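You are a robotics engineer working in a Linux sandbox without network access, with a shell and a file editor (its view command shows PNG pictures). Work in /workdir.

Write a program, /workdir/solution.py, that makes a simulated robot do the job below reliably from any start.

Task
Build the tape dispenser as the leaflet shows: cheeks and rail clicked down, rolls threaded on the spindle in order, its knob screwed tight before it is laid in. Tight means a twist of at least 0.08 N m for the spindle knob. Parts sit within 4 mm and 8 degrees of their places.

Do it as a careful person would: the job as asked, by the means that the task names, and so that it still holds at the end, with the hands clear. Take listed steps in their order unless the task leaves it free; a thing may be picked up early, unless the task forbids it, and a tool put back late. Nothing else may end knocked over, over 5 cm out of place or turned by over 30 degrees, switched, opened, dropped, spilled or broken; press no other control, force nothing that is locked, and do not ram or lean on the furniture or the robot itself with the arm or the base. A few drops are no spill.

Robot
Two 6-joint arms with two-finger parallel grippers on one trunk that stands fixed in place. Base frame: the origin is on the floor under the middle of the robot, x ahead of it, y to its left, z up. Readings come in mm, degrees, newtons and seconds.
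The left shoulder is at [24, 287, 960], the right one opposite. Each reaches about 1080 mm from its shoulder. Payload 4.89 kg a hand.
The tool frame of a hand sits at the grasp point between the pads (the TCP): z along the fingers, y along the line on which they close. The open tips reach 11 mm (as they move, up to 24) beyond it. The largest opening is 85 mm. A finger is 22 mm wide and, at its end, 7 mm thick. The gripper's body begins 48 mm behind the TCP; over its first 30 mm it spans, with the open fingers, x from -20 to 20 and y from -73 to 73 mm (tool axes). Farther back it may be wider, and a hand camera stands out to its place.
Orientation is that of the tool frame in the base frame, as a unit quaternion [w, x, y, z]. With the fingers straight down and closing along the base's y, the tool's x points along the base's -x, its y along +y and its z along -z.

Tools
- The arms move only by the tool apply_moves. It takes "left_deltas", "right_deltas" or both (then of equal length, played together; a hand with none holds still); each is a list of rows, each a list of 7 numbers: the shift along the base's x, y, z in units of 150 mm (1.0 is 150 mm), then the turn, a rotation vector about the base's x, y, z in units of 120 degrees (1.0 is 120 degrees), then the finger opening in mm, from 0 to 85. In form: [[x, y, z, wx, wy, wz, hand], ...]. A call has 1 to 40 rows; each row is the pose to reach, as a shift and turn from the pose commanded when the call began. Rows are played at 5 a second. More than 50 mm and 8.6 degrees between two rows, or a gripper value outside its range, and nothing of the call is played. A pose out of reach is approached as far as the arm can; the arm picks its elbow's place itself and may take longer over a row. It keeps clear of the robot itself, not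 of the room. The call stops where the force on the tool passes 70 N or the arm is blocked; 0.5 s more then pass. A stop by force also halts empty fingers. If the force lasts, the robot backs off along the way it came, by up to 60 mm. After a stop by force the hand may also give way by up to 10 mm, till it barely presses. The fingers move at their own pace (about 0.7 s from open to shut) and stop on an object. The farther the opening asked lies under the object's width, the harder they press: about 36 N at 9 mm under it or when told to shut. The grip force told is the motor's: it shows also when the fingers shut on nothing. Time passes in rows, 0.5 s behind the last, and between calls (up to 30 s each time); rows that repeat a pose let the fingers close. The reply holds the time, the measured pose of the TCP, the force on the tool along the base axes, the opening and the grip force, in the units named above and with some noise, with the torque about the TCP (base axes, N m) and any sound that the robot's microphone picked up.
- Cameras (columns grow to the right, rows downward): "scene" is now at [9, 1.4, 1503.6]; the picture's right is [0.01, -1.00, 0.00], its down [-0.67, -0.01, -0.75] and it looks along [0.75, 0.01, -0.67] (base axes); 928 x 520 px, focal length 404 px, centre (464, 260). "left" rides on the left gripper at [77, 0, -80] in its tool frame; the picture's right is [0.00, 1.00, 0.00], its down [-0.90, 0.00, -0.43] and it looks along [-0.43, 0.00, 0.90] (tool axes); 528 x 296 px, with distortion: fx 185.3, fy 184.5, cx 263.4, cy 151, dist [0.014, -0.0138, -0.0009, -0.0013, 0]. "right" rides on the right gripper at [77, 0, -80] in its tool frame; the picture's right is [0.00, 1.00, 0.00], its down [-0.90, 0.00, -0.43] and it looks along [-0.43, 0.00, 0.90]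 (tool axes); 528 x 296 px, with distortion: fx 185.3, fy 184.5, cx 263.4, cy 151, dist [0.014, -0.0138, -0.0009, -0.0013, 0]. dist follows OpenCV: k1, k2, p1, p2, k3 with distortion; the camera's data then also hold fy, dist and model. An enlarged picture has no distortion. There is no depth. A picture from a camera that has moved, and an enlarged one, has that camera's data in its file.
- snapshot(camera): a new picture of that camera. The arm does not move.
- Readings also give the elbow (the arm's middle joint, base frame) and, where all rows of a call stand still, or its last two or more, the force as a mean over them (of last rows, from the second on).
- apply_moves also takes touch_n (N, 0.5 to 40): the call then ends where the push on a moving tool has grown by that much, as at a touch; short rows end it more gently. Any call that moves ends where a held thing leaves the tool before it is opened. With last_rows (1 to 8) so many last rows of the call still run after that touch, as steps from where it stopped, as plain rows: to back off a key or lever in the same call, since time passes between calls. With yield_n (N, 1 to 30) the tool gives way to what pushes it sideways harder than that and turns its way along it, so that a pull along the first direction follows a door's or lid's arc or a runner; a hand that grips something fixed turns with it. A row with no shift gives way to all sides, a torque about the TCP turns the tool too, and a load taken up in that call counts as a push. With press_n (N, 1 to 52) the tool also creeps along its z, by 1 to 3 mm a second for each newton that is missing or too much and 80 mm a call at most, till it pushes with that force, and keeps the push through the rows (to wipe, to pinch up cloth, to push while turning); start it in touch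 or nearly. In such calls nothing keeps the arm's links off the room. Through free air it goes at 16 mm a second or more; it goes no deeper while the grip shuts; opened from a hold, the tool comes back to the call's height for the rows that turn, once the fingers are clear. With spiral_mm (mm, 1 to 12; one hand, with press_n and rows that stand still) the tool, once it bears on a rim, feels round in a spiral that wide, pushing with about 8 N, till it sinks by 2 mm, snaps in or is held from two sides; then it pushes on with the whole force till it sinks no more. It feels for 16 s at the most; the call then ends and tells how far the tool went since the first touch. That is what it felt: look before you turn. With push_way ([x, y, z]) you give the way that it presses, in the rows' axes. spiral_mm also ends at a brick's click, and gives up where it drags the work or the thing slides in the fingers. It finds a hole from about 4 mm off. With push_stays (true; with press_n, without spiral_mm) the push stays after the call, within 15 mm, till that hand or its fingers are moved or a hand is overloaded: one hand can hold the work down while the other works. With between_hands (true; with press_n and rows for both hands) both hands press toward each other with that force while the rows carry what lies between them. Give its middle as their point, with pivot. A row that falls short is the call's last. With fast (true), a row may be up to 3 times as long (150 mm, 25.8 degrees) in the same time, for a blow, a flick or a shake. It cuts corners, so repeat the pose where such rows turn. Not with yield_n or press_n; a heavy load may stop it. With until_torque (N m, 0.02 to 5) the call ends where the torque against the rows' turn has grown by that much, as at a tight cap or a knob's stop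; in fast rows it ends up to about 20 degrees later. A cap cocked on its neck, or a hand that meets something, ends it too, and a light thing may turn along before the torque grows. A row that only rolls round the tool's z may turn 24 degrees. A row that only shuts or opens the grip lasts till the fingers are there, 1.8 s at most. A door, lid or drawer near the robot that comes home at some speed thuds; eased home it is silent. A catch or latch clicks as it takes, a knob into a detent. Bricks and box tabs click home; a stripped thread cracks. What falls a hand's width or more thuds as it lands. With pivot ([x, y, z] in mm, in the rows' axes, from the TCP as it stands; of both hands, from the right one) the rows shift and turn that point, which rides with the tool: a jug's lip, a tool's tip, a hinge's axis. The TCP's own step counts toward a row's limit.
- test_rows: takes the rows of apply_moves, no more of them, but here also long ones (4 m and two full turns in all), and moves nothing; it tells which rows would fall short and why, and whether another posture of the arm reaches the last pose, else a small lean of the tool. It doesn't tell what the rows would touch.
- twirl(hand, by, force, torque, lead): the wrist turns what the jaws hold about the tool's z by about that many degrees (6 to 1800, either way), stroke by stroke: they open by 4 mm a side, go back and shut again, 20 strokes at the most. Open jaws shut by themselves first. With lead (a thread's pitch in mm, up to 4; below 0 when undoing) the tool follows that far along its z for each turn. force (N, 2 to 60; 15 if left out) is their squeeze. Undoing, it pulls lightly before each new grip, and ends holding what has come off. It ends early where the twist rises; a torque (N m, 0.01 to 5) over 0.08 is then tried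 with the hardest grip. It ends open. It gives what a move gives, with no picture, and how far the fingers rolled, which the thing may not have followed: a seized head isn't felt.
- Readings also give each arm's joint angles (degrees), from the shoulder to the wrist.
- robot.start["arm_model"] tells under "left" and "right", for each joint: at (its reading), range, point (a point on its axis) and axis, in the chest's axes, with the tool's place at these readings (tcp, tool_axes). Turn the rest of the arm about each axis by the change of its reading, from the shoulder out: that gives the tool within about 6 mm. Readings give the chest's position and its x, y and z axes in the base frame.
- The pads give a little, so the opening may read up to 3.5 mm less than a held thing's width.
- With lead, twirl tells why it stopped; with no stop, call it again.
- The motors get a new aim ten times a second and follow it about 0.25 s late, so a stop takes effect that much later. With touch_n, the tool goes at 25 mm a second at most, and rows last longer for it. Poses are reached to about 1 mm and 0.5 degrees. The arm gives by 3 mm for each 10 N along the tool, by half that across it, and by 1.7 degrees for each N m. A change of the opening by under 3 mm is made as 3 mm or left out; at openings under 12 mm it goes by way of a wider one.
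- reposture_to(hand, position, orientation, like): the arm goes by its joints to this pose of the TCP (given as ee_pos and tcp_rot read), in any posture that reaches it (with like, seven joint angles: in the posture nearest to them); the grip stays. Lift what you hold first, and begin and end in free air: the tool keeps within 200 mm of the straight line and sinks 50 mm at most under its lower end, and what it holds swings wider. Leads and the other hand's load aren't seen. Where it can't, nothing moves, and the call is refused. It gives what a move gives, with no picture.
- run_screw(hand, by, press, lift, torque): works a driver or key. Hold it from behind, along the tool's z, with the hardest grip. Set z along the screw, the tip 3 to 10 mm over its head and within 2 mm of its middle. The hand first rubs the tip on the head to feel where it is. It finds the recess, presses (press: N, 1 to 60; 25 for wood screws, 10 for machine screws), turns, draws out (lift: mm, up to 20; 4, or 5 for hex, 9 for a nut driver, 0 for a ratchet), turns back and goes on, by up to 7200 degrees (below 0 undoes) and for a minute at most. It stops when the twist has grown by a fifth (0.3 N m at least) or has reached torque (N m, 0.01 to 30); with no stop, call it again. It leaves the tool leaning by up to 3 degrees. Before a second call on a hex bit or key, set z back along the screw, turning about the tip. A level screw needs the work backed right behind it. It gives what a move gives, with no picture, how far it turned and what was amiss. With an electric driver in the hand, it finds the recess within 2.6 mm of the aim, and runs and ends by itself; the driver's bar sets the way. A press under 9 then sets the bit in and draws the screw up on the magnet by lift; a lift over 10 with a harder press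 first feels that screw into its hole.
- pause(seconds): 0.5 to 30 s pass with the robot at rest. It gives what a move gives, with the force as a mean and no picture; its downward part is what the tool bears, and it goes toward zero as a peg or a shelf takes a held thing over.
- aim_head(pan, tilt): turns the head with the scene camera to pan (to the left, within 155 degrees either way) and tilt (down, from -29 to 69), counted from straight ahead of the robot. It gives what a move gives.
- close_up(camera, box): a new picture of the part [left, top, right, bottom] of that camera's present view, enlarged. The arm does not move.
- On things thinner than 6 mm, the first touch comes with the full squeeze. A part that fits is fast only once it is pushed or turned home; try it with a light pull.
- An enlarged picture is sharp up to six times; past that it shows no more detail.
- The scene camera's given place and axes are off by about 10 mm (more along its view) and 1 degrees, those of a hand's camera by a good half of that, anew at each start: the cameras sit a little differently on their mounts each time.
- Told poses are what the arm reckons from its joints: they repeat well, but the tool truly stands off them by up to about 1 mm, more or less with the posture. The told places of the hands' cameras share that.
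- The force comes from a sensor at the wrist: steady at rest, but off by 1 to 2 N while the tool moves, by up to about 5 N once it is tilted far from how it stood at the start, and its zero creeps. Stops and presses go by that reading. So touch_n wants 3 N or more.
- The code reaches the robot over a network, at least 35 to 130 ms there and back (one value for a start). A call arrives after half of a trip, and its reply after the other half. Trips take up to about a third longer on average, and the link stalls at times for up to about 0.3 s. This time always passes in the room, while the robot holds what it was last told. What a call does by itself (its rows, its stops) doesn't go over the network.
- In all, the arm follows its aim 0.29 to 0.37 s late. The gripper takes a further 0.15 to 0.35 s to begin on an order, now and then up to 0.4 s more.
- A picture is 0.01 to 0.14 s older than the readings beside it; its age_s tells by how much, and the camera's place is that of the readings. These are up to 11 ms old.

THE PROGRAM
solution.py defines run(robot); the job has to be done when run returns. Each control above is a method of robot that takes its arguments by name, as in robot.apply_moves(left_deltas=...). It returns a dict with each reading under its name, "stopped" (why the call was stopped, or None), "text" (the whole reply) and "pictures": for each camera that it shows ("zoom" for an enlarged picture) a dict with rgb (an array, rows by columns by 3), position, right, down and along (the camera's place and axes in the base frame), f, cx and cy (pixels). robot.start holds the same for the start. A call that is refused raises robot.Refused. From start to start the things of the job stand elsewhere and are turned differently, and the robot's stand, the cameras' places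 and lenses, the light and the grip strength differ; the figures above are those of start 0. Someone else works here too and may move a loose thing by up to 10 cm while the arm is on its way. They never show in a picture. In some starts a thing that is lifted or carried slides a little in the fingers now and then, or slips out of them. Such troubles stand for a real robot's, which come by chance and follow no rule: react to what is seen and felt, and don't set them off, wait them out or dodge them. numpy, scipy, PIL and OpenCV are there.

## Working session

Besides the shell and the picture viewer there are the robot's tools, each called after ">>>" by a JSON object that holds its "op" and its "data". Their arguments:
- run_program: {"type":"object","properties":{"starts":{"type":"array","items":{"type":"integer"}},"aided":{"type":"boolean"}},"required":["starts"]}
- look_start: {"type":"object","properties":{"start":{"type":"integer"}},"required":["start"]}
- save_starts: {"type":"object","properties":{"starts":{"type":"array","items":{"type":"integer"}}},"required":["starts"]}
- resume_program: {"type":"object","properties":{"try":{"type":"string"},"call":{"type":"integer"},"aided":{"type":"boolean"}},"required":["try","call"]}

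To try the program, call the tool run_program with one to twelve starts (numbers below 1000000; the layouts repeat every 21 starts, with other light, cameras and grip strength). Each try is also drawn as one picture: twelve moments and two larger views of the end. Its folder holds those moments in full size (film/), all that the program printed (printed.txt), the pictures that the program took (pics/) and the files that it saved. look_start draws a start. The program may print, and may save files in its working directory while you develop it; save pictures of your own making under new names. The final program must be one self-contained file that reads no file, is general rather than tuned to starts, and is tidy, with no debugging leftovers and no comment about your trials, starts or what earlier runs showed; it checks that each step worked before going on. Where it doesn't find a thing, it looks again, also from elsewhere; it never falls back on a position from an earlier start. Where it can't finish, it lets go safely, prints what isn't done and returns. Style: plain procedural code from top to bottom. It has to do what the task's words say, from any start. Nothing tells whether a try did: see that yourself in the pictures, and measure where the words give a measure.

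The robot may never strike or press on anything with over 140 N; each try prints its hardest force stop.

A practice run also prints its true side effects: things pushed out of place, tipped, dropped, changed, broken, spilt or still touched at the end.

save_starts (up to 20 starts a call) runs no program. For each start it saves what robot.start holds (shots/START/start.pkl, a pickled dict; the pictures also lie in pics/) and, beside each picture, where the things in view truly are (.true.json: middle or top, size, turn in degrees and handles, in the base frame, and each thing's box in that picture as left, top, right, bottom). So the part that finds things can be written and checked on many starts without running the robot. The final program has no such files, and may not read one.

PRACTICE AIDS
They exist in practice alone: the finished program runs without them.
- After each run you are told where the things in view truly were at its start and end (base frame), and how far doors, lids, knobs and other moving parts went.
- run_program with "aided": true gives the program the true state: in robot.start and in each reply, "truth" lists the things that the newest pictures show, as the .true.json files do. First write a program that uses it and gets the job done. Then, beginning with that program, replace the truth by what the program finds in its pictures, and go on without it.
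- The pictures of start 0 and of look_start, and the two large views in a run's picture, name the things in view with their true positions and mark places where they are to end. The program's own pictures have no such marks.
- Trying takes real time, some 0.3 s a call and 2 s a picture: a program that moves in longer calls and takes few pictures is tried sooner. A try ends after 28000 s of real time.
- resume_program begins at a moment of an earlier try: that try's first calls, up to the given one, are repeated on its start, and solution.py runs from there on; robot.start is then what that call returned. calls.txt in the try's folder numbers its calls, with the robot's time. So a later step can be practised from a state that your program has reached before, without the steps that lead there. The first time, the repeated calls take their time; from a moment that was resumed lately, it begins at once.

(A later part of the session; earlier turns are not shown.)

>>> {"op": "run_program", "data": {"starts": [652,654,657,658,661,664]}}

```text
start 652: the program ran to its end; ended at 1096 s after 366 calls; force stops 0; side effects: none; picture: runs/060_start652/film.png
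truly, at the start (base frame, mm): dispenser base middle [803.0, -88.0, 755.0], turned -177.0 degrees; tape spindle middle [669.0, 133.0, 809.0], turned 91.0 degrees; pink tape roll middle [1075.0, -371.0, 747.0], turned 62.0 degrees; orange tape roll middle [722.0, 12.0, 747.0], turned 148.0 degrees; yellow tape roll middle [913.0, -206.0, 747.0], turned 4.0 degrees; green tape roll middle [748.0, -208.0, 747.0], turned -80.0 degrees; teal tape roll middle [838.0, -247.0, 747.0], turned -91.0 degrees; purple tape roll middle [745.0, -295.0, 747.0], turned -4.0 degrees; dispenser cheek middle [815.0, 131.0, 747.0], turned 132.0 degrees; dispenser cheek middle [922.0, 21.0, 747.0], turned -141.0 degrees; tape rail middle [735.0, 133.0, 747.0], turned 100.0 degrees; spindle knob middle [797.0, 51.0, 756.0], turned 112.0 degrees; red pen barrel middle [755.0, 250.0, 805.0], turned 180.0 degrees; blue pen barrel middle [755.0, 300.0, 805.0], turned 180.0 degrees; green pen barrel middle [755.0, 350.0, 805.0], turned 180.0 degrees; green ink cartridge middle [705.0, 250.0, 775.0], turned -180.0 degrees
truly, at the end (base frame, mm): dispenser base middle [803.0, -89.0, 755.0], turned -177.0 degrees; tape spindle middle [815.0, -97.0, 797.0], turned 93.0 degrees; pink tape roll middle [843.0, -95.0, 796.0], turned 93.0 degrees; orange tape roll middle [828.0, -97.0, 796.0], turned -86.0 degrees; yellow tape roll middle [810.0, -98.0, 796.0], turned 94.0 degrees; green tape roll middle [795.0, -99.0, 796.0], turned 95.0 degrees; teal tape roll middle [780.0, -100.0, 796.0], turned 94.0 degrees; purple tape roll middle [765.0, -100.0, 796.0], turned 93.0 degrees; dispenser cheek middle [862.0, -95.0, 787.0], turned 3.0 degrees; dispenser cheek middle [744.0, -102.0, 787.0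], turned 4.0 degrees; tape rail middle [801.0, -56.0, 773.0], turned -176.0 degrees; spindle knob middle [741.0, -102.0, 797.0], turned -87.0 degrees; blue ink cartridge middle [705.0, 350.0, 775.0], turned -180.0 degrees
Setback: the cheek two is not where it was.
The tape dispenser is built.

start 654: the program ran to its end; ended at 1062 s after 367 calls; force stops 0; side effects: none; picture: runs/060_start654/film.png
truly, at the start (base frame, mm): dispenser base middle [702.0, -65.0, 755.0], turned -143.0 degrees; tape spindle middle [645.0, 143.0, 809.0], turned 173.0 degrees; pink tape roll middle [624.0, 29.0, 747.0], turned -99.0 degrees; orange tape roll middle [514.0, -217.0, 747.0], turned 117.0 degrees; yellow tape roll middle [615.0, -306.0, 747.0], turned 77.0 degrees; green tape roll middle [513.0, -77.0, 747.0], turned -141.0 degrees; teal tape roll middle [357.0, -87.0, 747.0], turned -27.0 degrees; purple tape roll middle [589.0, -186.0, 747.0], turned 131.0 degrees; dispenser cheek middle [716.0, 256.0, 747.0], turned -111.0 degrees; dispenser cheek middle [787.0, 190.0, 747.0], turned 43.0 degrees; tape rail middle [801.0, 68.0, 747.0], turned -69.0 degrees; spindle knob middle [886.0, 89.0, 756.0], turned 57.0 degrees; red pen barrel middle [852.0, 279.0, 805.0], turned 135.0 degrees; green ink cartridge middle [817.0, 315.0, 775.0], turned 135.0 degrees; blue pen barrel middle [887.0, 315.0, 805.0], turned 135.0 degrees; red ink cartridge middle [852.0, 350.0, 775.0], turned 135.0 degrees
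truly, at the end (base frame, mm): dispenser base middle [701.0, -66.0, 755.0], turned -143.0 degrees; tape spindle middle [716.0, -67.0, 797.0], turned -53.0 degrees; pink tape roll middle [739.0, -49.0, 796.0], turned -53.0 degrees; orange tape roll middle [727.0, -59.0, 796.0], turned -53.0 degrees; yellow tape roll middle [713.0, -69.0, 796.0], turned -53.0 degrees; green tape roll middle [701.0, -78.0, 796.0], turned -53.0 degrees; teal tape roll middle [688.0, -87.0, 796.0], turned 127.0 degrees; purple tape roll middle [676.0, -97.0, 796.0], turned -53.0 degrees; dispenser cheek middle [660.0, -109.0, 787.0], turned 37.0 degrees; dispenser cheek middle [754.0, -38.0, 787.0], turned 37.0 degrees; tape rail middle [681.0, -39.0, 773.0], turned -143.0 degrees; spindle knob middle [657.0, -111.0, 797.0], turned -53.0 degrees
Setback: the roll orange is not where it was.
The tape dispenser is built.

start 657: the program ran to its end; ended at 1301 s after 440 calls; force stops 0; side effects: none; picture: runs/060_start657/film.png
truly, at the start (base frame, mm): dispenser base middle [671.0, -1.0, 755.0], turned -136.0 degrees; tape spindle middle [785.0, 122.0, 809.0], turned -61.0 degrees; pink tape roll middle [374.0, 37.0, 747.0], turned -136.0 degrees; orange tape roll middle [366.0, -44.0, 747.0], turned 37.0 degrees; yellow tape roll middle [505.0, -182.0, 747.0], turned 92.0 degrees; green tape roll middle [509.0, -47.0, 747.0], turned 150.0 degrees; teal tape roll middle [470.0, 56.0, 747.0], turned -8.0 degrees; purple tape roll middle [564.0, -140.0, 747.0], turned 141.0 degrees; dispenser cheek middle [886.0, 197.0, 747.0], turned 44.0 degrees; dispenser cheek middle [523.0, 195.0, 747.0], turned 169.0 degrees; tape rail middle [575.0, 47.0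, 747.0], turned 48.0 degrees; spindle knob middle [623.0, 156.0, 756.0], turned -26.0 degrees; red pen barrel middle [781.0, 350.0, 805.0], turned 135.0 degrees; blue pen barrel middle [817.0, 385.0, 805.0], turned 135.0 degrees; green ink cartridge middle [746.0, 385.0, 775.0], turned 135.0 degrees; red ink cartridge middle [781.0, 421.0, 775.0], turned 135.0 degrees
truly, at the end (base frame, mm): dispenser base middle [671.0, -2.0, 755.0], turned -137.0 degrees; tape spindle middle [686.0, 0.0, 797.0], turned -47.0 degrees; pink tape roll middle [707.0, 19.0, 796.0], turned -47.0 degrees; orange tape roll middle [696.0, 9.0, 796.0], turned 133.0 degrees; yellow tape roll middle [684.0, -2.0, 796.0], turned -48.0 degrees; green tape roll middle [671.0, -14.0, 796.0], turned -47.0 degrees; teal tape roll middle [660.0, -24.0, 796.0], turned 133.0 degrees; purple tape roll middle [650.0, -35.0, 796.0], turned -47.0 degrees; dispenser cheek middle [720.0, 31.0, 787.0], turned 43.0 degrees; dispenser cheek middle [634.0, -49.0, 787.0], turned 43.0 degrees; tape rail middle [648.0, 22.0, 773.0], turned -137.0 degrees; spindle knob middle [632.0, -51.0, 797.0], turned 133.0 degrees
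Setback: the cheek one is not where it was.
Setback: the right arm was stopped: stopped in row 7 (right hand): the held thing left the tool; the commanded pose is now the measured one.
The tape dispenser is built.

start 658: the program ran to its end; ended at 1023 s after 361 calls; force stops 0; side effects: none; picture: runs/060_start658/film.png
truly, at the start (base frame, mm): dispenser base middle [905.0, -117.0, 755.0], turned -93.0 degrees; tape spindle middle [781.0, -301.0, 809.0], turned 154.0 degrees; pink tape roll middle [730.0, -186.0, 747.0], turned -121.0 degrees; orange tape roll middle [780.0, -91.0, 747.0], turned 145.0 degrees; yellow tape roll middle [903.0, -283.0, 747.0], turned -4.0 degrees; green tape roll middle [854.0, -352.0, 747.0], turned 108.0 degrees; teal tape roll middle [812.0, -181.0, 747.0], turned 96.0 degrees; purple tape roll middle [802.0, 41.0, 747.0], turned -31.0 degrees; dispenser cheek middle [713.0, 23.0, 747.0], turned -73.0 degrees; dispenser cheek middle [790.0, 138.0, 747.0], turned 139.0 degrees; tape rail middle [893.0, 103.0, 747.0], turned -29.0 degrees; spindle knob middle [979.0, 189.0, 756.0], turned 100.0 degrees; blue pen barrel middle [755.0, 300.0, 805.0], turned 180.0 degrees; red pen barrel middle [755.0, 250.0, 805.0], turned 180.0 degrees; green pen barrel middle [755.0, 350.0, 805.0], turned 180.0 degrees; red ink cartridge middle [705.0, 300.0, 775.0], turned 180.0 degrees
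truly, at the end (base frame, mm): dispenser base middle [905.0, -118.0, 755.0], turned -93.0 degrees; tape spindle middle [915.0, -107.0, 797.0], turned -3.0 degrees; pink tape roll middle [917.0, -79.0, 796.0], turned -3.0 degrees; orange tape roll middle [916.0, -93.0, 796.0], turned -3.0 degrees; yellow tape roll middle [915.0, -111.0, 796.0], turned 177.0 degrees; green tape roll middle [914.0, -126.0, 796.0], turned 175.0 degrees; teal tape roll middle [914.0, -142.0, 796.0], turned 177.0 degrees; purple tape roll middle [913.0, -156.0, 796.0], turned 177.0 degrees; dispenser cheek middle [918.0, -59.0, 787.0], turned 87.0 degrees; dispenser cheek middle [912.0, -177.0, 787.0], turned 87.0 degrees; tape rail middle [872.0, -116.0, 773.0], turned -93.0 degrees; spindle knob middle [911.0, -180.0, 797.0], turned -3.0 degrees; blue ink cartridge middle [705.0, 350.0, 775.0], turned 180.0 degrees
The tape dispenser is built.

start 661: the program ran to its end; ended at 1088 s after 361 calls; force stops 0; side effects: none; picture: runs/060_start661/film.png
truly, at the start (base frame, mm): dispenser base middle [864.0, 41.0, 755.0], turned 166.0 degrees; tape spindle middle [700.0, -244.0, 809.0], turned -19.0 degrees; pink tape roll middle [776.0, -248.0, 747.0], turned 81.0 degrees; orange tape roll middle [777.0, -76.0, 747.0], turned 163.0 degrees; yellow tape roll middle [936.0, -232.0, 747.0], turned -74.0 degrees; green tape roll middle [853.0, -215.0, 747.0], turned -14.0 degrees; teal tape roll middle [931.0, -82.0, 747.0], turned 89.0 degrees; purple tape roll middle [694.0, -39.0, 747.0], turned -144.0 degrees; dispenser cheek middle [679.0, 59.0, 747.0], turned -146.0 degrees; dispenser cheek middle [953.0, 274.0, 747.0], turned -124.0 degrees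; tape rail middle [732.0, 186.0, 747.0], turned 66.0 degrees; spindle knob middle [709.0, -141.0, 756.0], turned 15.0 degrees; red pen barrel middle [755.0, 350.0, 805.0], turned 180.0 degrees; blue pen barrel middle [755.0, 400.0, 805.0], turned 180.0 degrees; green ink cartridge middle [705.0, 350.0, 775.0], turned 180.0 degrees; green pen barrel middle [755.0, 450.0, 805.0], turned 180.0 degrees
truly, at the end (base frame, mm): dispenser base middle [864.0, 41.0, 755.0], turned 165.0 degrees; tape spindle middle [873.0, 28.0, 797.0], turned 75.0 degrees; pink tape roll middle [900.0, 21.0, 796.0], turned 75.0 degrees; orange tape roll middle [886.0, 25.0, 796.0], turned -105.0 degrees; yellow tape roll middle [869.0, 29.0, 796.0], turned -105.0 degrees; green tape roll middle [855.0, 33.0, 796.0], turned 75.0 degrees; teal tape roll middle [840.0, 37.0, 796.0], turned 75.0 degrees; purple tape roll middle [825.0, 41.0, 796.0], turned -105.0 degrees; dispenser cheek middle [918.0, 16.0, 787.0], turned -14.0 degrees; dispenser cheek middle [804.0, 46.0, 787.0], turned -15.0 degrees; tape rail middle [872.0, 72.0, 773.0], turned -15.0 degrees; spindle knob middle [802.0, 47.0, 797.0], turned 75.0 degrees; green ink cartridge middle [705.0, 350.0, 775.0], turned 180.0 degrees
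Setback: the rail is not where it was.
The tape dispenser is built.

start 664: the program ran to its end; ended at 1029 s after 360 calls; force stops 0; side effects: none; picture: runs/060_start664/film.png
truly, at the start (base frame, mm): dispenser base middle [636.0, 66.0, 755.0], turned 46.0 degrees; tape spindle middle [450.0, 129.0, 809.0], turned 138.0 degrees; pink tape roll middle [517.0, -110.0, 747.0], turned -50.0 degrees; orange tape roll middle [366.0, -72.0, 747.0], turned 88.0 degrees; yellow tape roll middle [408.0, -140.0, 747.0], turned 48.0 degrees; green tape roll middle [320.0, -13.0, 747.0], turned -156.0 degrees; teal tape roll middle [536.0, -228.0, 747.0], turned 60.0 degrees; purple tape roll middle [788.0, 173.0, 747.0], turned -16.0 degrees; dispenser cheek middle [470.0, 37.0, 747.0], turned -145.0 degrees; dispenser cheek middle [571.0, 223.0, 747.0], turned 127.0 degrees; tape rail middle [670.0, 236.0, 747.0], turned 45.0 degrees; spindle knob middle [441.0, -42.0, 756.0], turned -135.0 degrees; red pen barrel middle [781.0, 350.0, 805.0], turned 135.0 degrees; blue pen barrel middle [817.0, 385.0, 805.0], turned 135.0 degrees; green ink cartridge middle [746.0, 385.0, 775.0], turned 135.0 degrees; red ink cartridge middle [781.0, 421.0, 775.0], turned 135.0 degrees
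truly, at the end (base frame, mm): dispenser base middle [637.0, 66.0, 755.0], turned 46.0 degrees; tape spindle middle [622.0, 65.0, 797.0], turned -44.0 degrees; pink tape roll middle [602.0, 44.0, 796.0], turned 136.0 degrees; orange tape roll middle [612.0, 55.0, 796.0], turned -44.0 degrees; yellow tape roll middle [625.0, 67.0, 796.0], turned 132.0 degrees; green tape roll middle [635.0, 78.0, 796.0], turned -46.0 degrees; teal tape roll middle [646.0, 89.0, 796.0], turned -45.0 degrees; purple tape roll middle [657.0, 100.0, 796.0], turned 136.0 degrees; dispenser cheek middle [589.0, 31.0, 787.0], turned -134.0 degrees; dispenser cheek middle [671.0, 116.0, 787.0], turned -134.0 degrees; tape rail middle [661.0, 43.0, 773.0], turned 45.0 degrees; spindle knob middle [674.0, 117.0, 797.0], turned 136.0 degrees
The tape dispenser is built.
```

```bash
cd /workdir && cat tmp/meas_end.py; python tmp/meas_end.py <<'EOF'
652 803 -89 -177 815 -97 843 -95 828 -97 810 -98 795 -99 780 -100 765 -100 862 -95 744 -102 801 -56 741 -102
654 701 -66 -143 716 -67 739 -49 727 -59 713 -69 701 -78 688 -87 676 -97 660 -109 754 -38 681 -39 657 -111
657 671 -2 -137 686 0 707 19 696 9 684 -2 671 -14 660 -24 650 -35 720 31 634 -49 648 22 632 -51
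658 905 -118 -93 915 -107 917 -79 916 -93 915 -111 914 -126 914 -142 913 -156 918 -59 912 -177 872 -116 911 -180
661 864 41 165 873 28 900 21 886 25 869 29 855 33 840 37 825 41 918 16 804 46 872 72 802 47
664 637 66 46 622 65 602 44 612 55 625 67 635 78 646 89 657 100 589 31 671 116 661 43 674 117
EOF
```

```text
"""each line: start, base x y yaw, then x y of spindle, six rolls, two cheeks, rail, knob"""
import sys,numpy as np
for l in sys.stdin:
    v=list(map(float,l.split()))
    if not v: continue
    a=np.radians(v[3]); R=np.array([[np.cos(a),-np.sin(a)],[np.sin(a),np.cos(a)]])
    p=(np.reshape(v[4:],(-1,2))-v[1:3])@R
    p[7:9]=p[7:9][np.argsort(p[7:9,0])]
    want=np.array([(-10.25,10)]+[(-38.75+15*i,10) for i in range(6)]+[(-59.25,10),(59.25,10),(0,-33),(62.75,10)])
    e=np.linalg.norm(p-want,axis=1)
    print(int(v[0]),'worst %.1f mm'%e.max(),e.round(1))
652 worst 2.5 mm [1.9 2.1 1.1 2.3 2.3 2.3 2.5 1.1 0.4 0.3 0.3]
654 worst 2.4 mm [1.1 2.  1.2 1.  1.1 2.1 2.4 0.5 0.7 0.7 0.8]
657 worst 2.4 mm [2.4 2.1 2.3 1.4 2.3 2.3 1.6 1.2 0.9 0.5 1.1]
658 worst 2.3 mm [1.4 0.8 1.8 1.3 1.4 2.3 1.3 0.4 0.7 0.3 1.4]
661 worst 1.8 mm [1.8 1.2 1.7 0.9 0.4 0.9 1.4 0.6 0.7 1.  1.3]
664 worst 2.2 mm [0.9 1.4 1.6 1.3 1.  1.6 2.2 0.8 0.4 0.3 1.2]
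```

>>> {"op": "run_program", "data": {"starts": [674,676,680,681,683,684]}}

```text
start 674: the program ran to its end; ended at 1061 s after 364 calls; force stops 0; side effects: none; picture: runs/061_start674/film.png
truly, at the start (base frame, mm): dispenser base middle [845.0, -63.0, 755.0], turned 82.0 degrees; tape spindle middle [746.0, -85.0, 809.0], turned 82.0 degrees; pink tape roll middle [1002.0, -243.0, 747.0], turned 35.0 degrees; orange tape roll middle [735.0, 34.0, 747.0], turned -97.0 degrees; yellow tape roll middle [854.0, -236.0, 747.0], turned 73.0 degrees; green tape roll middle [686.0, 137.0, 747.0], turned 39.0 degrees; teal tape roll middle [750.0, -229.0, 747.0], turned 14.0 degrees; purple tape roll middle [672.0, -213.0, 747.0], turned -109.0 degrees; dispenser cheek middle [1044.0, 264.0, 747.0], turned 72.0 degrees; dispenser cheek middle [733.0, 256.0, 747.0], turned -1.0 degrees; tape rail middle [868.0, 183.0, 747.0], turned 109.0 degrees; spindle knob middle [744.0, -157.0, 756.0], turned 40.0 degrees; red pen barrel middle [755.0, 350.0, 805.0], turned 180.0 degrees; green ink cartridge middle [705.0, 350.0, 775.0], turned 180.0 degrees; blue pen barrel middle [755.0, 400.0, 805.0], turned 180.0 degrees; red ink cartridge middle [705.0, 400.0, 775.0], turned 180.0 degrees
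truly, at the end (base frame, mm): dispenser base middle [845.0, -63.0, 755.0], turned 82.0 degrees; tape spindle middle [833.0, -73.0, 797.0], turned 172.0 degrees; pink tape roll middle [829.0, -101.0, 796.0], turned 172.0 degrees; orange tape roll middle [831.0, -86.0, 796.0], turned -8.0 degrees; yellow tape roll middle [834.0, -68.0, 796.0], turned 172.0 degrees; green tape roll middle [836.0, -53.0, 796.0], turned 172.0 degrees; teal tape roll middle [838.0, -39.0, 796.0], turned 172.0 degrees; purple tape roll middle [840.0, -23.0, 796.0], turned -8.0 degrees; dispenser cheek middle [843.0, -3.0, 787.0], turned -98.0 degrees; dispenser cheek middle [827.0, -120.0, 787.0], turned -98.0 degrees; tape rail middle [878.0, -67.0, 773.0], turned 83.0 degrees; spindle knob middle [843.0, 0.0, 797.0], turned 173.0 degrees; green ink cartridge middle [705.0, 350.0, 775.0], turned 180.0 degrees
The tape dispenser is built.

start 676: the program ran to its end; ended at 1144 s after 380 calls; force stops 0; side effects: none; picture: runs/061_start676/film.png
truly, at the start (base frame, mm): dispenser base middle [863.0, 118.0, 755.0], turned -90.0 degrees; tape spindle middle [834.0, 276.0, 809.0], turned -180.0 degrees; pink tape roll middle [875.0, -154.0, 747.0], turned 85.0 degrees; orange tape roll middle [740.0, 47.0, 747.0], turned -75.0 degrees; yellow tape roll middle [907.0, -62.0, 747.0], turned -139.0 degrees; green tape roll middle [824.0, -20.0, 747.0], turned 171.0 degrees; teal tape roll middle [796.0, -118.0, 747.0], turned 54.0 degrees; purple tape roll middle [727.0, -31.0, 747.0], turned 42.0 degrees; dispenser cheek middle [920.0, 313.0, 747.0], turned -64.0 degrees; dispenser cheek middle [695.0, 133.0, 747.0], turned 157.0 degrees; tape rail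 middle [697.0, 210.0, 747.0], turned 164.0 degrees; spindle knob middle [837.0, 385.0, 756.0], turned 58.0 degrees; red pen barrel middle [755.0, 450.0, 805.0], turned 180.0 degrees; green ink cartridge middle [705.0, 450.0, 775.0], turned 180.0 degrees; blue pen barrel middle [755.0, 500.0, 805.0], turned 180.0 degrees; red ink cartridge middle [705.0, 500.0, 775.0], turned 180.0 degrees
truly, at the end (base frame, mm): dispenser base middle [863.0, 118.0, 755.0], turned -90.0 degrees; tape spindle middle [873.0, 130.0, 797.0], turned 0.0 degrees; pink tape roll middle [872.0, 158.0, 796.0], turned 0.0 degrees; orange tape roll middle [873.0, 143.0, 796.0], turned -180.0 degrees; yellow tape roll middle [872.0, 125.0, 796.0], turned 0.0 degrees; green tape roll middle [873.0, 110.0, 796.0], turned 0.0 degrees; teal tape roll middle [873.0, 95.0, 796.0], turned 1.0 degrees; purple tape roll middle [873.0, 80.0, 796.0], turned 1.0 degrees; dispenser cheek middle [873.0, 177.0, 787.0], turned -90.0 degrees; dispenser cheek middle [873.0, 59.0, 787.0], turned 90.0 degrees; tape rail middle [830.0, 118.0, 773.0], turned -90.0 degrees; spindle knob middle [873.0, 56.0, 797.0], turned 0.0 degrees
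Setback: the cheek two is not where it was.
The tape dispenser is built.

start 680: the program ran to its end; ended at 1233 s after 425 calls; force stops 0; side effects: none; picture: runs/061_start680/film.png
truly, at the start (base frame, mm): dispenser base middle [920.0, -77.0, 755.0], turned -87.0 degrees; tape spindle middle [681.0, -279.0, 809.0], turned 89.0 degrees; pink tape roll middle [812.0, -336.0, 747.0], turned 89.0 degrees; orange tape roll middle [701.0, -352.0, 747.0], turned 152.0 degrees; yellow tape roll middle [774.0, -133.0, 747.0], turned -83.0 degrees; green tape roll middle [769.0, -242.0, 747.0], turned -19.0 degrees; teal tape roll middle [785.0, -62.0, 747.0], turned 60.0 degrees; purple tape roll middle [909.0, -308.0, 747.0], turned -178.0 degrees; dispenser cheek middle [782.0, 30.0, 747.0], turned -173.0 degrees; dispenser cheek middle [894.0, 228.0, 747.0], turned 179.0 degrees; tape rail middle [915.0, 91.0, 747.0], turned -112.0 degrees; spindle knob middle [688.0, 4.0, 756.0], turned 41.0 degrees; red pen barrel middle [755.0, 250.0, 805.0], turned 180.0 degrees; blue pen barrel middle [755.0, 300.0, 805.0], turned 180.0 degrees; green ink cartridge middle [705.0, 250.0, 775.0], turned 180.0 degrees; red ink cartridge middle [705.0, 300.0, 775.0], turned 180.0 degrees
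truly, at the end (base frame, mm): dispenser base middle [920.0, -77.0, 755.0], turned -88.0 degrees; tape spindle middle [929.0, -65.0, 797.0], turned 2.0 degrees; pink tape roll middle [928.0, -37.0, 796.0], turned -178.0 degrees; orange tape roll middle [929.0, -52.0, 796.0], turned -178.0 degrees; yellow tape roll middle [929.0, -69.0, 796.0], turned 2.0 degrees; green tape roll middle [930.0, -84.0, 796.0], turned 2.0 degrees; teal tape roll middle [930.0, -100.0, 796.0], turned 2.0 degrees; purple tape roll middle [931.0, -115.0, 796.0], turned -178.0 degrees; dispenser cheek middle [932.0, -135.0, 787.0], turned 93.0 degrees; dispenser cheek middle [927.0, -17.0, 787.0], turned 92.0 degrees; tape rail middle [887.0, -78.0, 773.0], turned -88.0 degrees; spindle knob middle [932.0, -139.0, 797.0], turned -178.0 degrees; blue ink cartridge middle [705.0, 350.0, 775.0], turned 180.0 degrees; red ink cartridge middle [705.0, 300.0, 775.0], turned 180.0 degrees
Setback: the right arm was stopped: stopped in row 7 (right hand): the held thing left the tool; the commanded pose is now the measured one.
Setback: the right arm was stopped: stopped in row 6 (right hand): the held thing left the tool; the commanded pose is now the measured one.
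The tape dispenser is built.

start 681: the program ran to its end; ended at 1039 s after 366 calls; force stops 0; side effects: none; picture: runs/061_start681/film.png
truly, at the start (base frame, mm): dispenser base middle [919.0, 29.0, 755.0], turned -95.0 degrees; tape spindle middle [807.0, 11.0, 809.0], turned -120.0 degrees; pink tape roll middle [686.0, -164.0, 747.0], turned 62.0 degrees; orange tape roll middle [783.0, -79.0, 747.0], turned -137.0 degrees; yellow tape roll middle [887.0, -165.0, 747.0], turned -28.0 degrees; green tape roll middle [812.0, -183.0, 747.0], turned -162.0 degrees; teal tape roll middle [674.0, 117.0, 747.0], turned 76.0 degrees; purple tape roll middle [679.0, -77.0, 747.0], turned -102.0 degrees; dispenser cheek middle [833.0, 321.0, 747.0], turned 44.0 degrees; dispenser cheek middle [765.0, 143.0, 747.0], turned -93.0 degrees; tape rail middle [877.0, 203.0, 747.0], turned 116.0 degrees; spindle knob middle [676.0, 9.0, 756.0], turned -145.0 degrees; green ink cartridge middle [705.0, 400.0, 775.0], turned 180.0 degrees; red pen barrel middle [755.0, 400.0, 805.0], turned 180.0 degrees; red ink cartridge middle [705.0, 450.0, 775.0], turned 180.0 degrees; blue pen barrel middle [755.0, 450.0, 805.0], turned 180.0 degrees
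truly, at the end (base frame, mm): dispenser base middle [917.0, 29.0, 755.0], turned -96.0 degrees; tape spindle middle [928.0, 39.0, 797.0], turned -6.0 degrees; pink tape roll middle [931.0, 68.0, 796.0], turned 174.0 degrees; orange tape roll middle [929.0, 53.0, 796.0], turned -6.0 degrees; yellow tape roll middle [928.0, 35.0, 796.0], turned 174.0 degrees; green tape roll middle [926.0, 20.0, 796.0], turned -6.0 degrees; teal tape roll middle [924.0, 5.0, 796.0], turned 174.0 degrees; purple tape roll middle [923.0, -10.0, 796.0], turned -6.0 degrees; dispenser cheek middle [921.0, -31.0, 787.0], turned 84.0 degrees; dispenser cheek middle [933.0, 87.0, 787.0], turned 85.0 degrees; tape rail middle [884.0, 32.0, 773.0], turned -96.0 degrees; spindle knob middle [920.0, -34.0, 797.0], turned -6.0 degrees
The tape dispenser is built.

start 683: the program ran to its end; ended at 1154 s after 390 calls; force stops 0; side effects: none; picture: runs/061_start683/film.png
truly, at the start (base frame, mm): dispenser base middle [899.0, -15.0, 755.0], turned -101.0 degrees; tape spindle middle [775.0, -110.0, 809.0], turned -101.0 degrees; pink tape roll middle [713.0, -14.0, 747.0], turned -58.0 degrees; orange tape roll middle [913.0, -183.0, 747.0], turned -11.0 degrees; yellow tape roll middle [936.0, -271.0, 747.0], turned -153.0 degrees; green tape roll middle [797.0, -215.0, 747.0], turned 155.0 degrees; teal tape roll middle [831.0, -291.0, 747.0], turned 123.0 degrees; purple tape roll middle [682.0, -249.0, 747.0], turned 83.0 degrees; dispenser cheek middle [837.0, 154.0, 747.0], turned -153.0 degrees; dispenser cheek middle [931.0, 232.0, 747.0], turned 69.0 degrees; tape rail middle [685.0, 84.0, 747.0], turned -56.0 degrees; spindle knob middle [787.0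, 77.0, 756.0], turned -1.0 degrees; red pen barrel middle [755.0, 300.0, 805.0], turned 180.0 degrees; green ink cartridge middle [705.0, 300.0, 775.0], turned 180.0 degrees; blue pen barrel middle [755.0, 350.0, 805.0], turned 180.0 degrees; red ink cartridge middle [705.0, 350.0, 775.0], turned 180.0 degrees
truly, at the end (base frame, mm): dispenser base middle [897.0, -18.0, 755.0], turned -101.0 degrees; tape spindle middle [909.0, -8.0, 797.0], turned -11.0 degrees; pink tape roll middle [914.0, 20.0, 796.0], turned -12.0 degrees; orange tape roll middle [912.0, 5.0, 796.0], turned 169.0 degrees; yellow tape roll middle [908.0, -12.0, 796.0], turned -11.0 degrees; green tape roll middle [906.0, -27.0, 796.0], turned -11.0 degrees; teal tape roll middle [902.0, -42.0, 796.0], turned -11.0 degrees; purple tape roll middle [899.0, -57.0, 796.0], turned 169.0 degrees; dispenser cheek middle [918.0, 38.0, 787.0], turned 79.0 degrees; dispenser cheek middle [895.0, -78.0, 787.0], turned 79.0 degrees; tape rail middle [865.0, -12.0, 773.0], turned -101.0 degrees; spindle knob middle [895.0, -80.0, 797.0], turned 169.0 degrees; red ink cartridge middle [705.0, 350.0, 775.0], turned 180.0 degrees
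Setback: the right arm was stopped: stopped in row 7 (right hand): the held thing left the tool; the commanded pose is now the measured one.
The tape dispenser is built.

start 684: the program ran to its end; ended at 965 s after 334 calls; force stops 0; side effects: none; picture: runs/061_start684/film.png
truly, at the start (base frame, mm): dispenser base middle [900.0, 60.0, 755.0], turned -90.0 degrees; tape spindle middle [793.0, 36.0, 809.0], turned 77.0 degrees; pink tape roll middle [825.0, -189.0, 747.0], turned 172.0 degrees; orange tape roll middle [788.0, 114.0, 747.0], turned -163.0 degrees; yellow tape roll middle [1071.0, -214.0, 747.0], turned -162.0 degrees; green tape roll middle [696.0, -143.0, 747.0], turned -128.0 degrees; teal tape roll middle [676.0, 52.0, 747.0], turned -20.0 degrees; purple tape roll middle [902.0, -119.0, 747.0], turned -9.0 degrees; dispenser cheek middle [798.0, -54.0, 747.0], turned 150.0 degrees; dispenser cheek middle [689.0, 305.0, 747.0], turned -58.0 degrees; tape rail middle [882.0, 228.0, 747.0], turned 8.0 degrees; spindle knob middle [759.0, 189.0, 756.0], turned 170.0 degrees; blue pen barrel middle [755.0, 450.0, 805.0], turned 180.0 degrees; red pen barrel middle [755.0, 400.0, 805.0], turned 180.0 degrees; green pen barrel middle [755.0, 500.0, 805.0], turned 180.0 degrees; red ink cartridge middle [705.0, 450.0, 775.0], turned 180.0 degrees
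truly, at the end (base frame, mm): dispenser base middle [901.0, 60.0, 755.0], turned -90.0 degrees; tape spindle middle [910.0, 71.0, 797.0], turned 180.0 degrees; pink tape roll middle [910.0, 100.0, 796.0], turned 0.0 degrees; orange tape roll middle [910.0, 85.0, 796.0], turned 0.0 degrees; yellow tape roll middle [910.0, 67.0, 796.0], turned 0.0 degrees; green tape roll middle [910.0, 52.0, 796.0], turned -1.0 degrees; teal tape roll middle [910.0, 37.0, 796.0], turned 180.0 degrees; purple tape roll middle [910.0, 22.0, 796.0], turned 180.0 degrees; dispenser cheek middle [910.0, 119.0, 787.0], turned 90.0 degrees; dispenser cheek middle [911.0, 1.0, 787.0], turned -90.0 degrees; tape rail middle [868.0, 59.0, 773.0], turned -90.0 degrees; spindle knob middle [910.0, -2.0, 797.0], turned 0.0 degrees
The tape dispenser is built.
```

>>> {"op": "run_program", "data": {"starts": [686,687,690,691,692,693]}}

```text
start 686: the program ran to its end; ended at 1004 s after 349 calls; force stops 0; side effects: none; picture: runs/062_start686/film.png
truly, at the start (base frame, mm): dispenser base middle [900.0, 70.0, 755.0], turned -93.0 degrees; tape spindle middle [728.0, 102.0, 809.0], turned 65.0 degrees; pink tape roll middle [838.0, -81.0, 747.0], turned 173.0 degrees; orange tape roll middle [700.0, -190.0, 747.0], turned -173.0 degrees; yellow tape roll middle [918.0, -174.0, 747.0], turned -132.0 degrees; green tape roll middle [745.0, 200.0, 747.0], turned 112.0 degrees; teal tape roll middle [788.0, -164.0, 747.0], turned -166.0 degrees; purple tape roll middle [704.0, 21.0, 747.0], turned 13.0 degrees; dispenser cheek middle [722.0, -84.0, 747.0], turned 8.0 degrees; dispenser cheek middle [737.0, 288.0, 747.0], turned 61.0 degrees; tape rail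 middle [853.0, 309.0, 747.0], turned -28.0 degrees; spindle knob middle [788.0, 2.0, 756.0], turned -112.0 degrees; red pen barrel middle [755.0, 400.0, 805.0], turned 180.0 degrees; blue pen barrel middle [755.0, 450.0, 805.0], turned 180.0 degrees; green pen barrel middle [755.0, 500.0, 805.0], turned 180.0 degrees; green ink cartridge middle [705.0, 400.0, 775.0], turned 180.0 degrees
truly, at the end (base frame, mm): dispenser base middle [902.0, 70.0, 755.0], turned -93.0 degrees; tape spindle middle [912.0, 81.0, 797.0], turned 177.0 degrees; pink tape roll middle [914.0, 109.0, 796.0], turned -3.0 degrees; orange tape roll middle [913.0, 94.0, 796.0], turned -3.0 degrees; yellow tape roll middle [912.0, 77.0, 796.0], turned -3.0 degrees; green tape roll middle [911.0, 62.0, 796.0], turned 177.0 degrees; teal tape roll middle [910.0, 46.0, 796.0], turned -3.0 degrees; purple tape roll middle [910.0, 31.0, 796.0], turned 177.0 degrees; dispenser cheek middle [914.0, 128.0, 787.0], turned 88.0 degrees; dispenser cheek middle [909.0, 10.0, 787.0], turned 86.0 degrees; tape rail middle [869.0, 71.0, 773.0], turned -93.0 degrees; spindle knob middle [909.0, 7.0, 797.0], turned 177.0 degrees
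The tape dispenser is built.

start 687: the program ran to its end; ended at 1134 s after 368 calls; force stops 0; side effects: none; picture: runs/062_start687/film.png
truly, at the start (base frame, mm): dispenser base middle [900.0, 60.0, 755.0], turned -90.0 degrees; tape spindle middle [812.0, 258.0, 809.0], turned -103.0 degrees; pink tape roll middle [839.0, -184.0, 747.0], turned 66.0 degrees; orange tape roll middle [683.0, -39.0, 747.0], turned 90.0 degrees; yellow tape roll middle [780.0, -106.0, 747.0], turned -140.0 degrees; green tape roll middle [753.0, -185.0, 747.0], turned -134.0 degrees; teal tape roll middle [796.0, -19.0, 747.0], turned -39.0 degrees; purple tape roll middle [909.0, -106.0, 747.0], turned -58.0 degrees; dispenser cheek middle [923.0, 243.0, 747.0], turned -146.0 degrees; dispenser cheek middle [839.0, 353.0, 747.0], turned 122.0 degrees; tape rail middle [934.0, 348.0, 747.0], turned -111.0 degrees; spindle knob middle [782.0, 88.0, 756.0], turned -48.0 degrees; red pen barrel middle [755.0, 400.0, 805.0], turned 180.0 degrees; blue pen barrel middle [755.0, 450.0, 805.0], turned 180.0 degrees; green pen barrel middle [755.0, 500.0, 805.0], turned 180.0 degrees; green ink cartridge middle [705.0, 400.0, 775.0], turned 180.0 degrees
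truly, at the end (base frame, mm): dispenser base middle [900.0, 59.0, 755.0], turned -90.0 degrees; tape spindle middle [909.0, 71.0, 797.0], turned 0.0 degrees; pink tape roll middle [909.0, 99.0, 796.0], turned 0.0 degrees; orange tape roll middle [909.0, 84.0, 796.0], turned 0.0 degrees; yellow tape roll middle [909.0, 67.0, 796.0], turned 0.0 degrees; green tape roll middle [910.0, 52.0, 796.0], turned -180.0 degrees; teal tape roll middle [909.0, 36.0, 796.0], turned -180.0 degrees; purple tape roll middle [909.0, 21.0, 796.0], turned -180.0 degrees; dispenser cheek middle [910.0, 0.0, 787.0], turned 90.0 degrees; dispenser cheek middle [910.0, 118.0, 787.0], turned 90.0 degrees; tape rail middle [867.0, 59.0, 773.0], turned 90.0 degrees; spindle knob middle [910.0, -3.0, 797.0], turned -180.0 degrees
Setback: the cheek two is not where it was.
The tape dispenser is built.

start 690: the program ran to its end; ended at 969 s after 341 calls; force stops 0; side effects: none; picture: runs/062_start690/film.png
truly, at the start (base frame, mm): dispenser base middle [658.0, 77.0, 755.0], turned -134.0 degrees; tape spindle middle [608.0, 163.0, 809.0], turned -156.0 degrees; pink tape roll middle [411.0, 21.0, 747.0], turned 149.0 degrees; orange tape roll middle [574.0, -211.0, 747.0], turned 76.0 degrees; yellow tape roll middle [464.0, -72.0, 747.0], turned -123.0 degrees; green tape roll middle [541.0, -10.0, 747.0], turned -118.0 degrees; teal tape roll middle [500.0, 144.0, 747.0], turned -130.0 degrees; purple tape roll middle [478.0, 58.0, 747.0], turned -77.0 degrees; dispenser cheek middle [644.0, 310.0, 747.0], turned 153.0 degrees; dispenser cheek middle [530.0, 244.0, 747.0], turned -119.0 degrees; tape rail middle [830.0, 319.0, 747.0], turned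 -126.0 degrees; spindle knob middle [778.0, 181.0, 756.0], turned -92.0 degrees; red pen barrel middle [781.0, 421.0, 805.0], turned 135.0 degrees; green ink cartridge middle [746.0, 456.0, 775.0], turned 135.0 degrees; blue pen barrel middle [817.0, 456.0, 805.0], turned 135.0 degrees; red ink cartridge middle [781.0, 491.0, 775.0], turned 135.0 degrees
truly, at the end (base frame, mm): dispenser base middle [658.0, 75.0, 755.0], turned -134.0 degrees; tape spindle middle [673.0, 76.0, 797.0], turned 136.0 degrees; pink tape roll middle [693.0, 97.0, 796.0], turned 136.0 degrees; orange tape roll middle [683.0, 86.0, 796.0], turned 136.0 degrees; yellow tape roll middle [671.0, 74.0, 796.0], turned -44.0 degrees; green tape roll middle [660.0, 62.0, 796.0], turned -44.0 degrees; teal tape roll middle [649.0, 51.0, 796.0], turned -44.0 degrees; purple tape roll middle [639.0, 41.0, 796.0], turned -44.0 degrees; dispenser cheek middle [624.0, 26.0, 787.0], turned 46.0 degrees; dispenser cheek middle [706.0, 110.0, 787.0], turned 46.0 degrees; tape rail middle [634.0, 98.0, 773.0], turned -134.0 degrees; spindle knob middle [622.0, 23.0, 797.0], turned -44.0 degrees
The tape dispenser is built.

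start 691: the program ran to its end; ended at 1009 s after 344 calls; force stops 0; side effects: none; picture: runs/062_start691/film.png
truly, at the start (base frame, mm): dispenser base middle [767.0, 10.0, 755.0], turned 36.0 degrees; tape spindle middle [628.0, -70.0, 809.0], turned 3.0 degrees; pink tape roll middle [524.0, -115.0, 747.0], turned -48.0 degrees; orange tape roll middle [404.0, -76.0, 747.0], turned -125.0 degrees; yellow tape roll middle [567.0, -225.0, 747.0], turned -136.0 degrees; green tape roll middle [482.0, -19.0, 747.0], turned -139.0 degrees; teal tape roll middle [597.0, 116.0, 747.0], turned -45.0 degrees; purple tape roll middle [622.0, -167.0, 747.0], turned -95.0 degrees; dispenser cheek middle [590.0, 14.0, 747.0], turned -172.0 degrees; dispenser cheek middle [669.0, 193.0, 747.0], turned 142.0 degrees; tape rail middle [678.0, 88.0, 747.0], turned 66.0 degrees; spindle knob middle [560.0, -30.0, 756.0], turned 54.0 degrees; red pen barrel middle [852.0, 279.0, 805.0], turned 135.0 degrees; green ink cartridge middle [817.0, 315.0, 775.0], turned 135.0 degrees; leaflet middle [844.0, -194.0, 873.0], turned -135.0 degrees; blue pen barrel middle [887.0, 315.0, 805.0], turned 135.0 degrees
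truly, at the end (base frame, mm): dispenser base middle [767.0, 10.0, 755.0], turned 36.0 degrees; tape spindle middle [752.0, 11.0, 797.0], turned 126.0 degrees; pink tape roll middle [729.0, -6.0, 796.0], turned 126.0 degrees; orange tape roll middle [741.0, 3.0, 796.0], turned -54.0 degrees; yellow tape roll middle [755.0, 13.0, 796.0], turned -54.0 degrees; green tape roll middle [767.0, 22.0, 796.0], turned -54.0 degrees; teal tape roll middle [780.0, 31.0, 796.0], turned -54.0 degrees; purple tape roll middle [792.0, 40.0, 796.0], turned -54.0 degrees; dispenser cheek middle [713.0, -17.0, 787.0], turned -144.0 degrees; dispenser cheek middle [809.0, 52.0, 787.0], turned -144.0 degrees; tape rail middle [786.0, -17.0, 773.0], turned 36.0 degrees; spindle knob middle [811.0, 54.0, 797.0], turned -54.0 degrees
The tape dispenser is built.

start 692: the program ran to its end; ended at 1038 s after 360 calls; force stops 0; side effects: none; picture: runs/062_start692/film.png
truly, at the start (base frame, mm): dispenser base middle [712.0, -94.0, 755.0], turned -134.0 degrees; tape spindle middle [502.0, 44.0, 809.0], turned -130.0 degrees; pink tape roll middle [451.0, -92.0, 747.0], turned -153.0 degrees; orange tape roll middle [537.0, -70.0, 747.0], turned -75.0 degrees; yellow tape roll middle [597.0, -188.0, 747.0], turned -114.0 degrees; green tape roll middle [497.0, -253.0, 747.0], turned -75.0 degrees; teal tape roll middle [626.0, 0.0, 747.0], turned 54.0 degrees; purple tape roll middle [466.0, -181.0, 747.0], turned -49.0 degrees; dispenser cheek middle [865.0, 175.0, 747.0], turned 65.0 degrees; dispenser cheek middle [844.0, 51.0, 747.0], turned 2.0 degrees; tape rail middle [733.0, 79.0, 747.0], turned -18.0 degrees; spindle knob middle [632.0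, 186.0, 756.0], turned 19.0 degrees; red pen barrel middle [852.0, 279.0, 805.0], turned 135.0 degrees; green ink cartridge middle [817.0, 315.0, 775.0], turned 135.0 degrees; leaflet middle [844.0, -194.0, 873.0], turned -135.0 degrees; blue pen barrel middle [887.0, 315.0, 805.0], turned 135.0 degrees
truly, at the end (base frame, mm): dispenser base middle [712.0, -94.0, 755.0], turned -134.0 degrees; tape spindle middle [728.0, -92.0, 797.0], turned -44.0 degrees; pink tape roll middle [748.0, -72.0, 796.0], turned -44.0 degrees; orange tape roll middle [737.0, -82.0, 796.0], turned 136.0 degrees; yellow tape roll middle [726.0, -94.0, 796.0], turned -44.0 degrees; green tape roll middle [714.0, -106.0, 796.0], turned 136.0 degrees; teal tape roll middle [704.0, -117.0, 796.0], turned 136.0 degrees; purple tape roll middle [693.0, -128.0, 796.0], turned 136.0 degrees; dispenser cheek middle [678.0, -143.0, 787.0], turned 46.0 degrees; dispenser cheek middle [760.0, -58.0, 787.0], turned 46.0 degrees; tape rail middle [688.0, -71.0, 773.0], turned -134.0 degrees; spindle knob middle [676.0, -145.0, 797.0], turned 136.0 degrees
Setback: the roll yellow is not where it was.
The tape dispenser is built.

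start 693: the program ran to its end; ended at 1080 s after 374 calls; force stops 0; side effects: none; picture: runs/062_start693/film.png
truly, at the start (base frame, mm): dispenser base middle [968.0, 3.0, 755.0], turned -85.0 degrees; tape spindle middle [859.0, 18.0, 809.0], turned -135.0 degrees; pink tape roll middle [912.0, -177.0, 747.0], turned 11.0 degrees; orange tape roll middle [845.0, -69.0, 747.0], turned -108.0 degrees; yellow tape roll middle [940.0, -281.0, 747.0], turned 46.0 degrees; green tape roll middle [759.0, -73.0, 747.0], turned 88.0 degrees; teal tape roll middle [731.0, -244.0, 747.0], turned 18.0 degrees; purple tape roll middle [773.0, -157.0, 747.0], turned -5.0 degrees; dispenser cheek middle [823.0, 139.0, 747.0], turned 111.0 degrees; dispenser cheek middle [770.0, 38.0, 747.0], turned -143.0 degrees; tape rail middle [966.0, 326.0, 747.0], turned 169.0 degrees; spindle knob middle [730.0, 123.0, 756.0], turned -52.0 degrees; green ink cartridge middle [755.0, 350.0, 775.0], turned 180.0 degrees; red pen barrel middle [805.0, 350.0, 805.0], turned 180.0 degrees; red ink cartridge middle [755.0, 400.0, 775.0], turned 180.0 degrees; blue pen barrel middle [805.0, 400.0, 805.0], turned 180.0 degrees
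truly, at the end (base frame, mm): dispenser base middle [932.0, -11.0, 755.0], turned -94.0 degrees; tape spindle middle [943.0, 0.0, 797.0], turned -5.0 degrees; pink tape roll middle [945.0, 28.0, 796.0], turned 175.0 degrees; orange tape roll middle [944.0, 13.0, 796.0], turned 175.0 degrees; yellow tape roll middle [942.0, -5.0, 796.0], turned 175.0 degrees; green tape roll middle [941.0, -20.0, 796.0], turned -5.0 degrees; teal tape roll middle [940.0, -35.0, 796.0], turned -4.0 degrees; purple tape roll middle [939.0, -50.0, 796.0], turned 175.0 degrees; dispenser cheek middle [947.0, 47.0, 787.0], turned 85.0 degrees; dispenser cheek middle [937.0, -71.0, 787.0], turned 86.0 degrees; tape rail middle [899.0, -9.0, 773.0], turned -94.0 degrees; spindle knob middle [937.0, -74.0, 797.0], turned 175.0 degrees
The tape dispenser is built.
```

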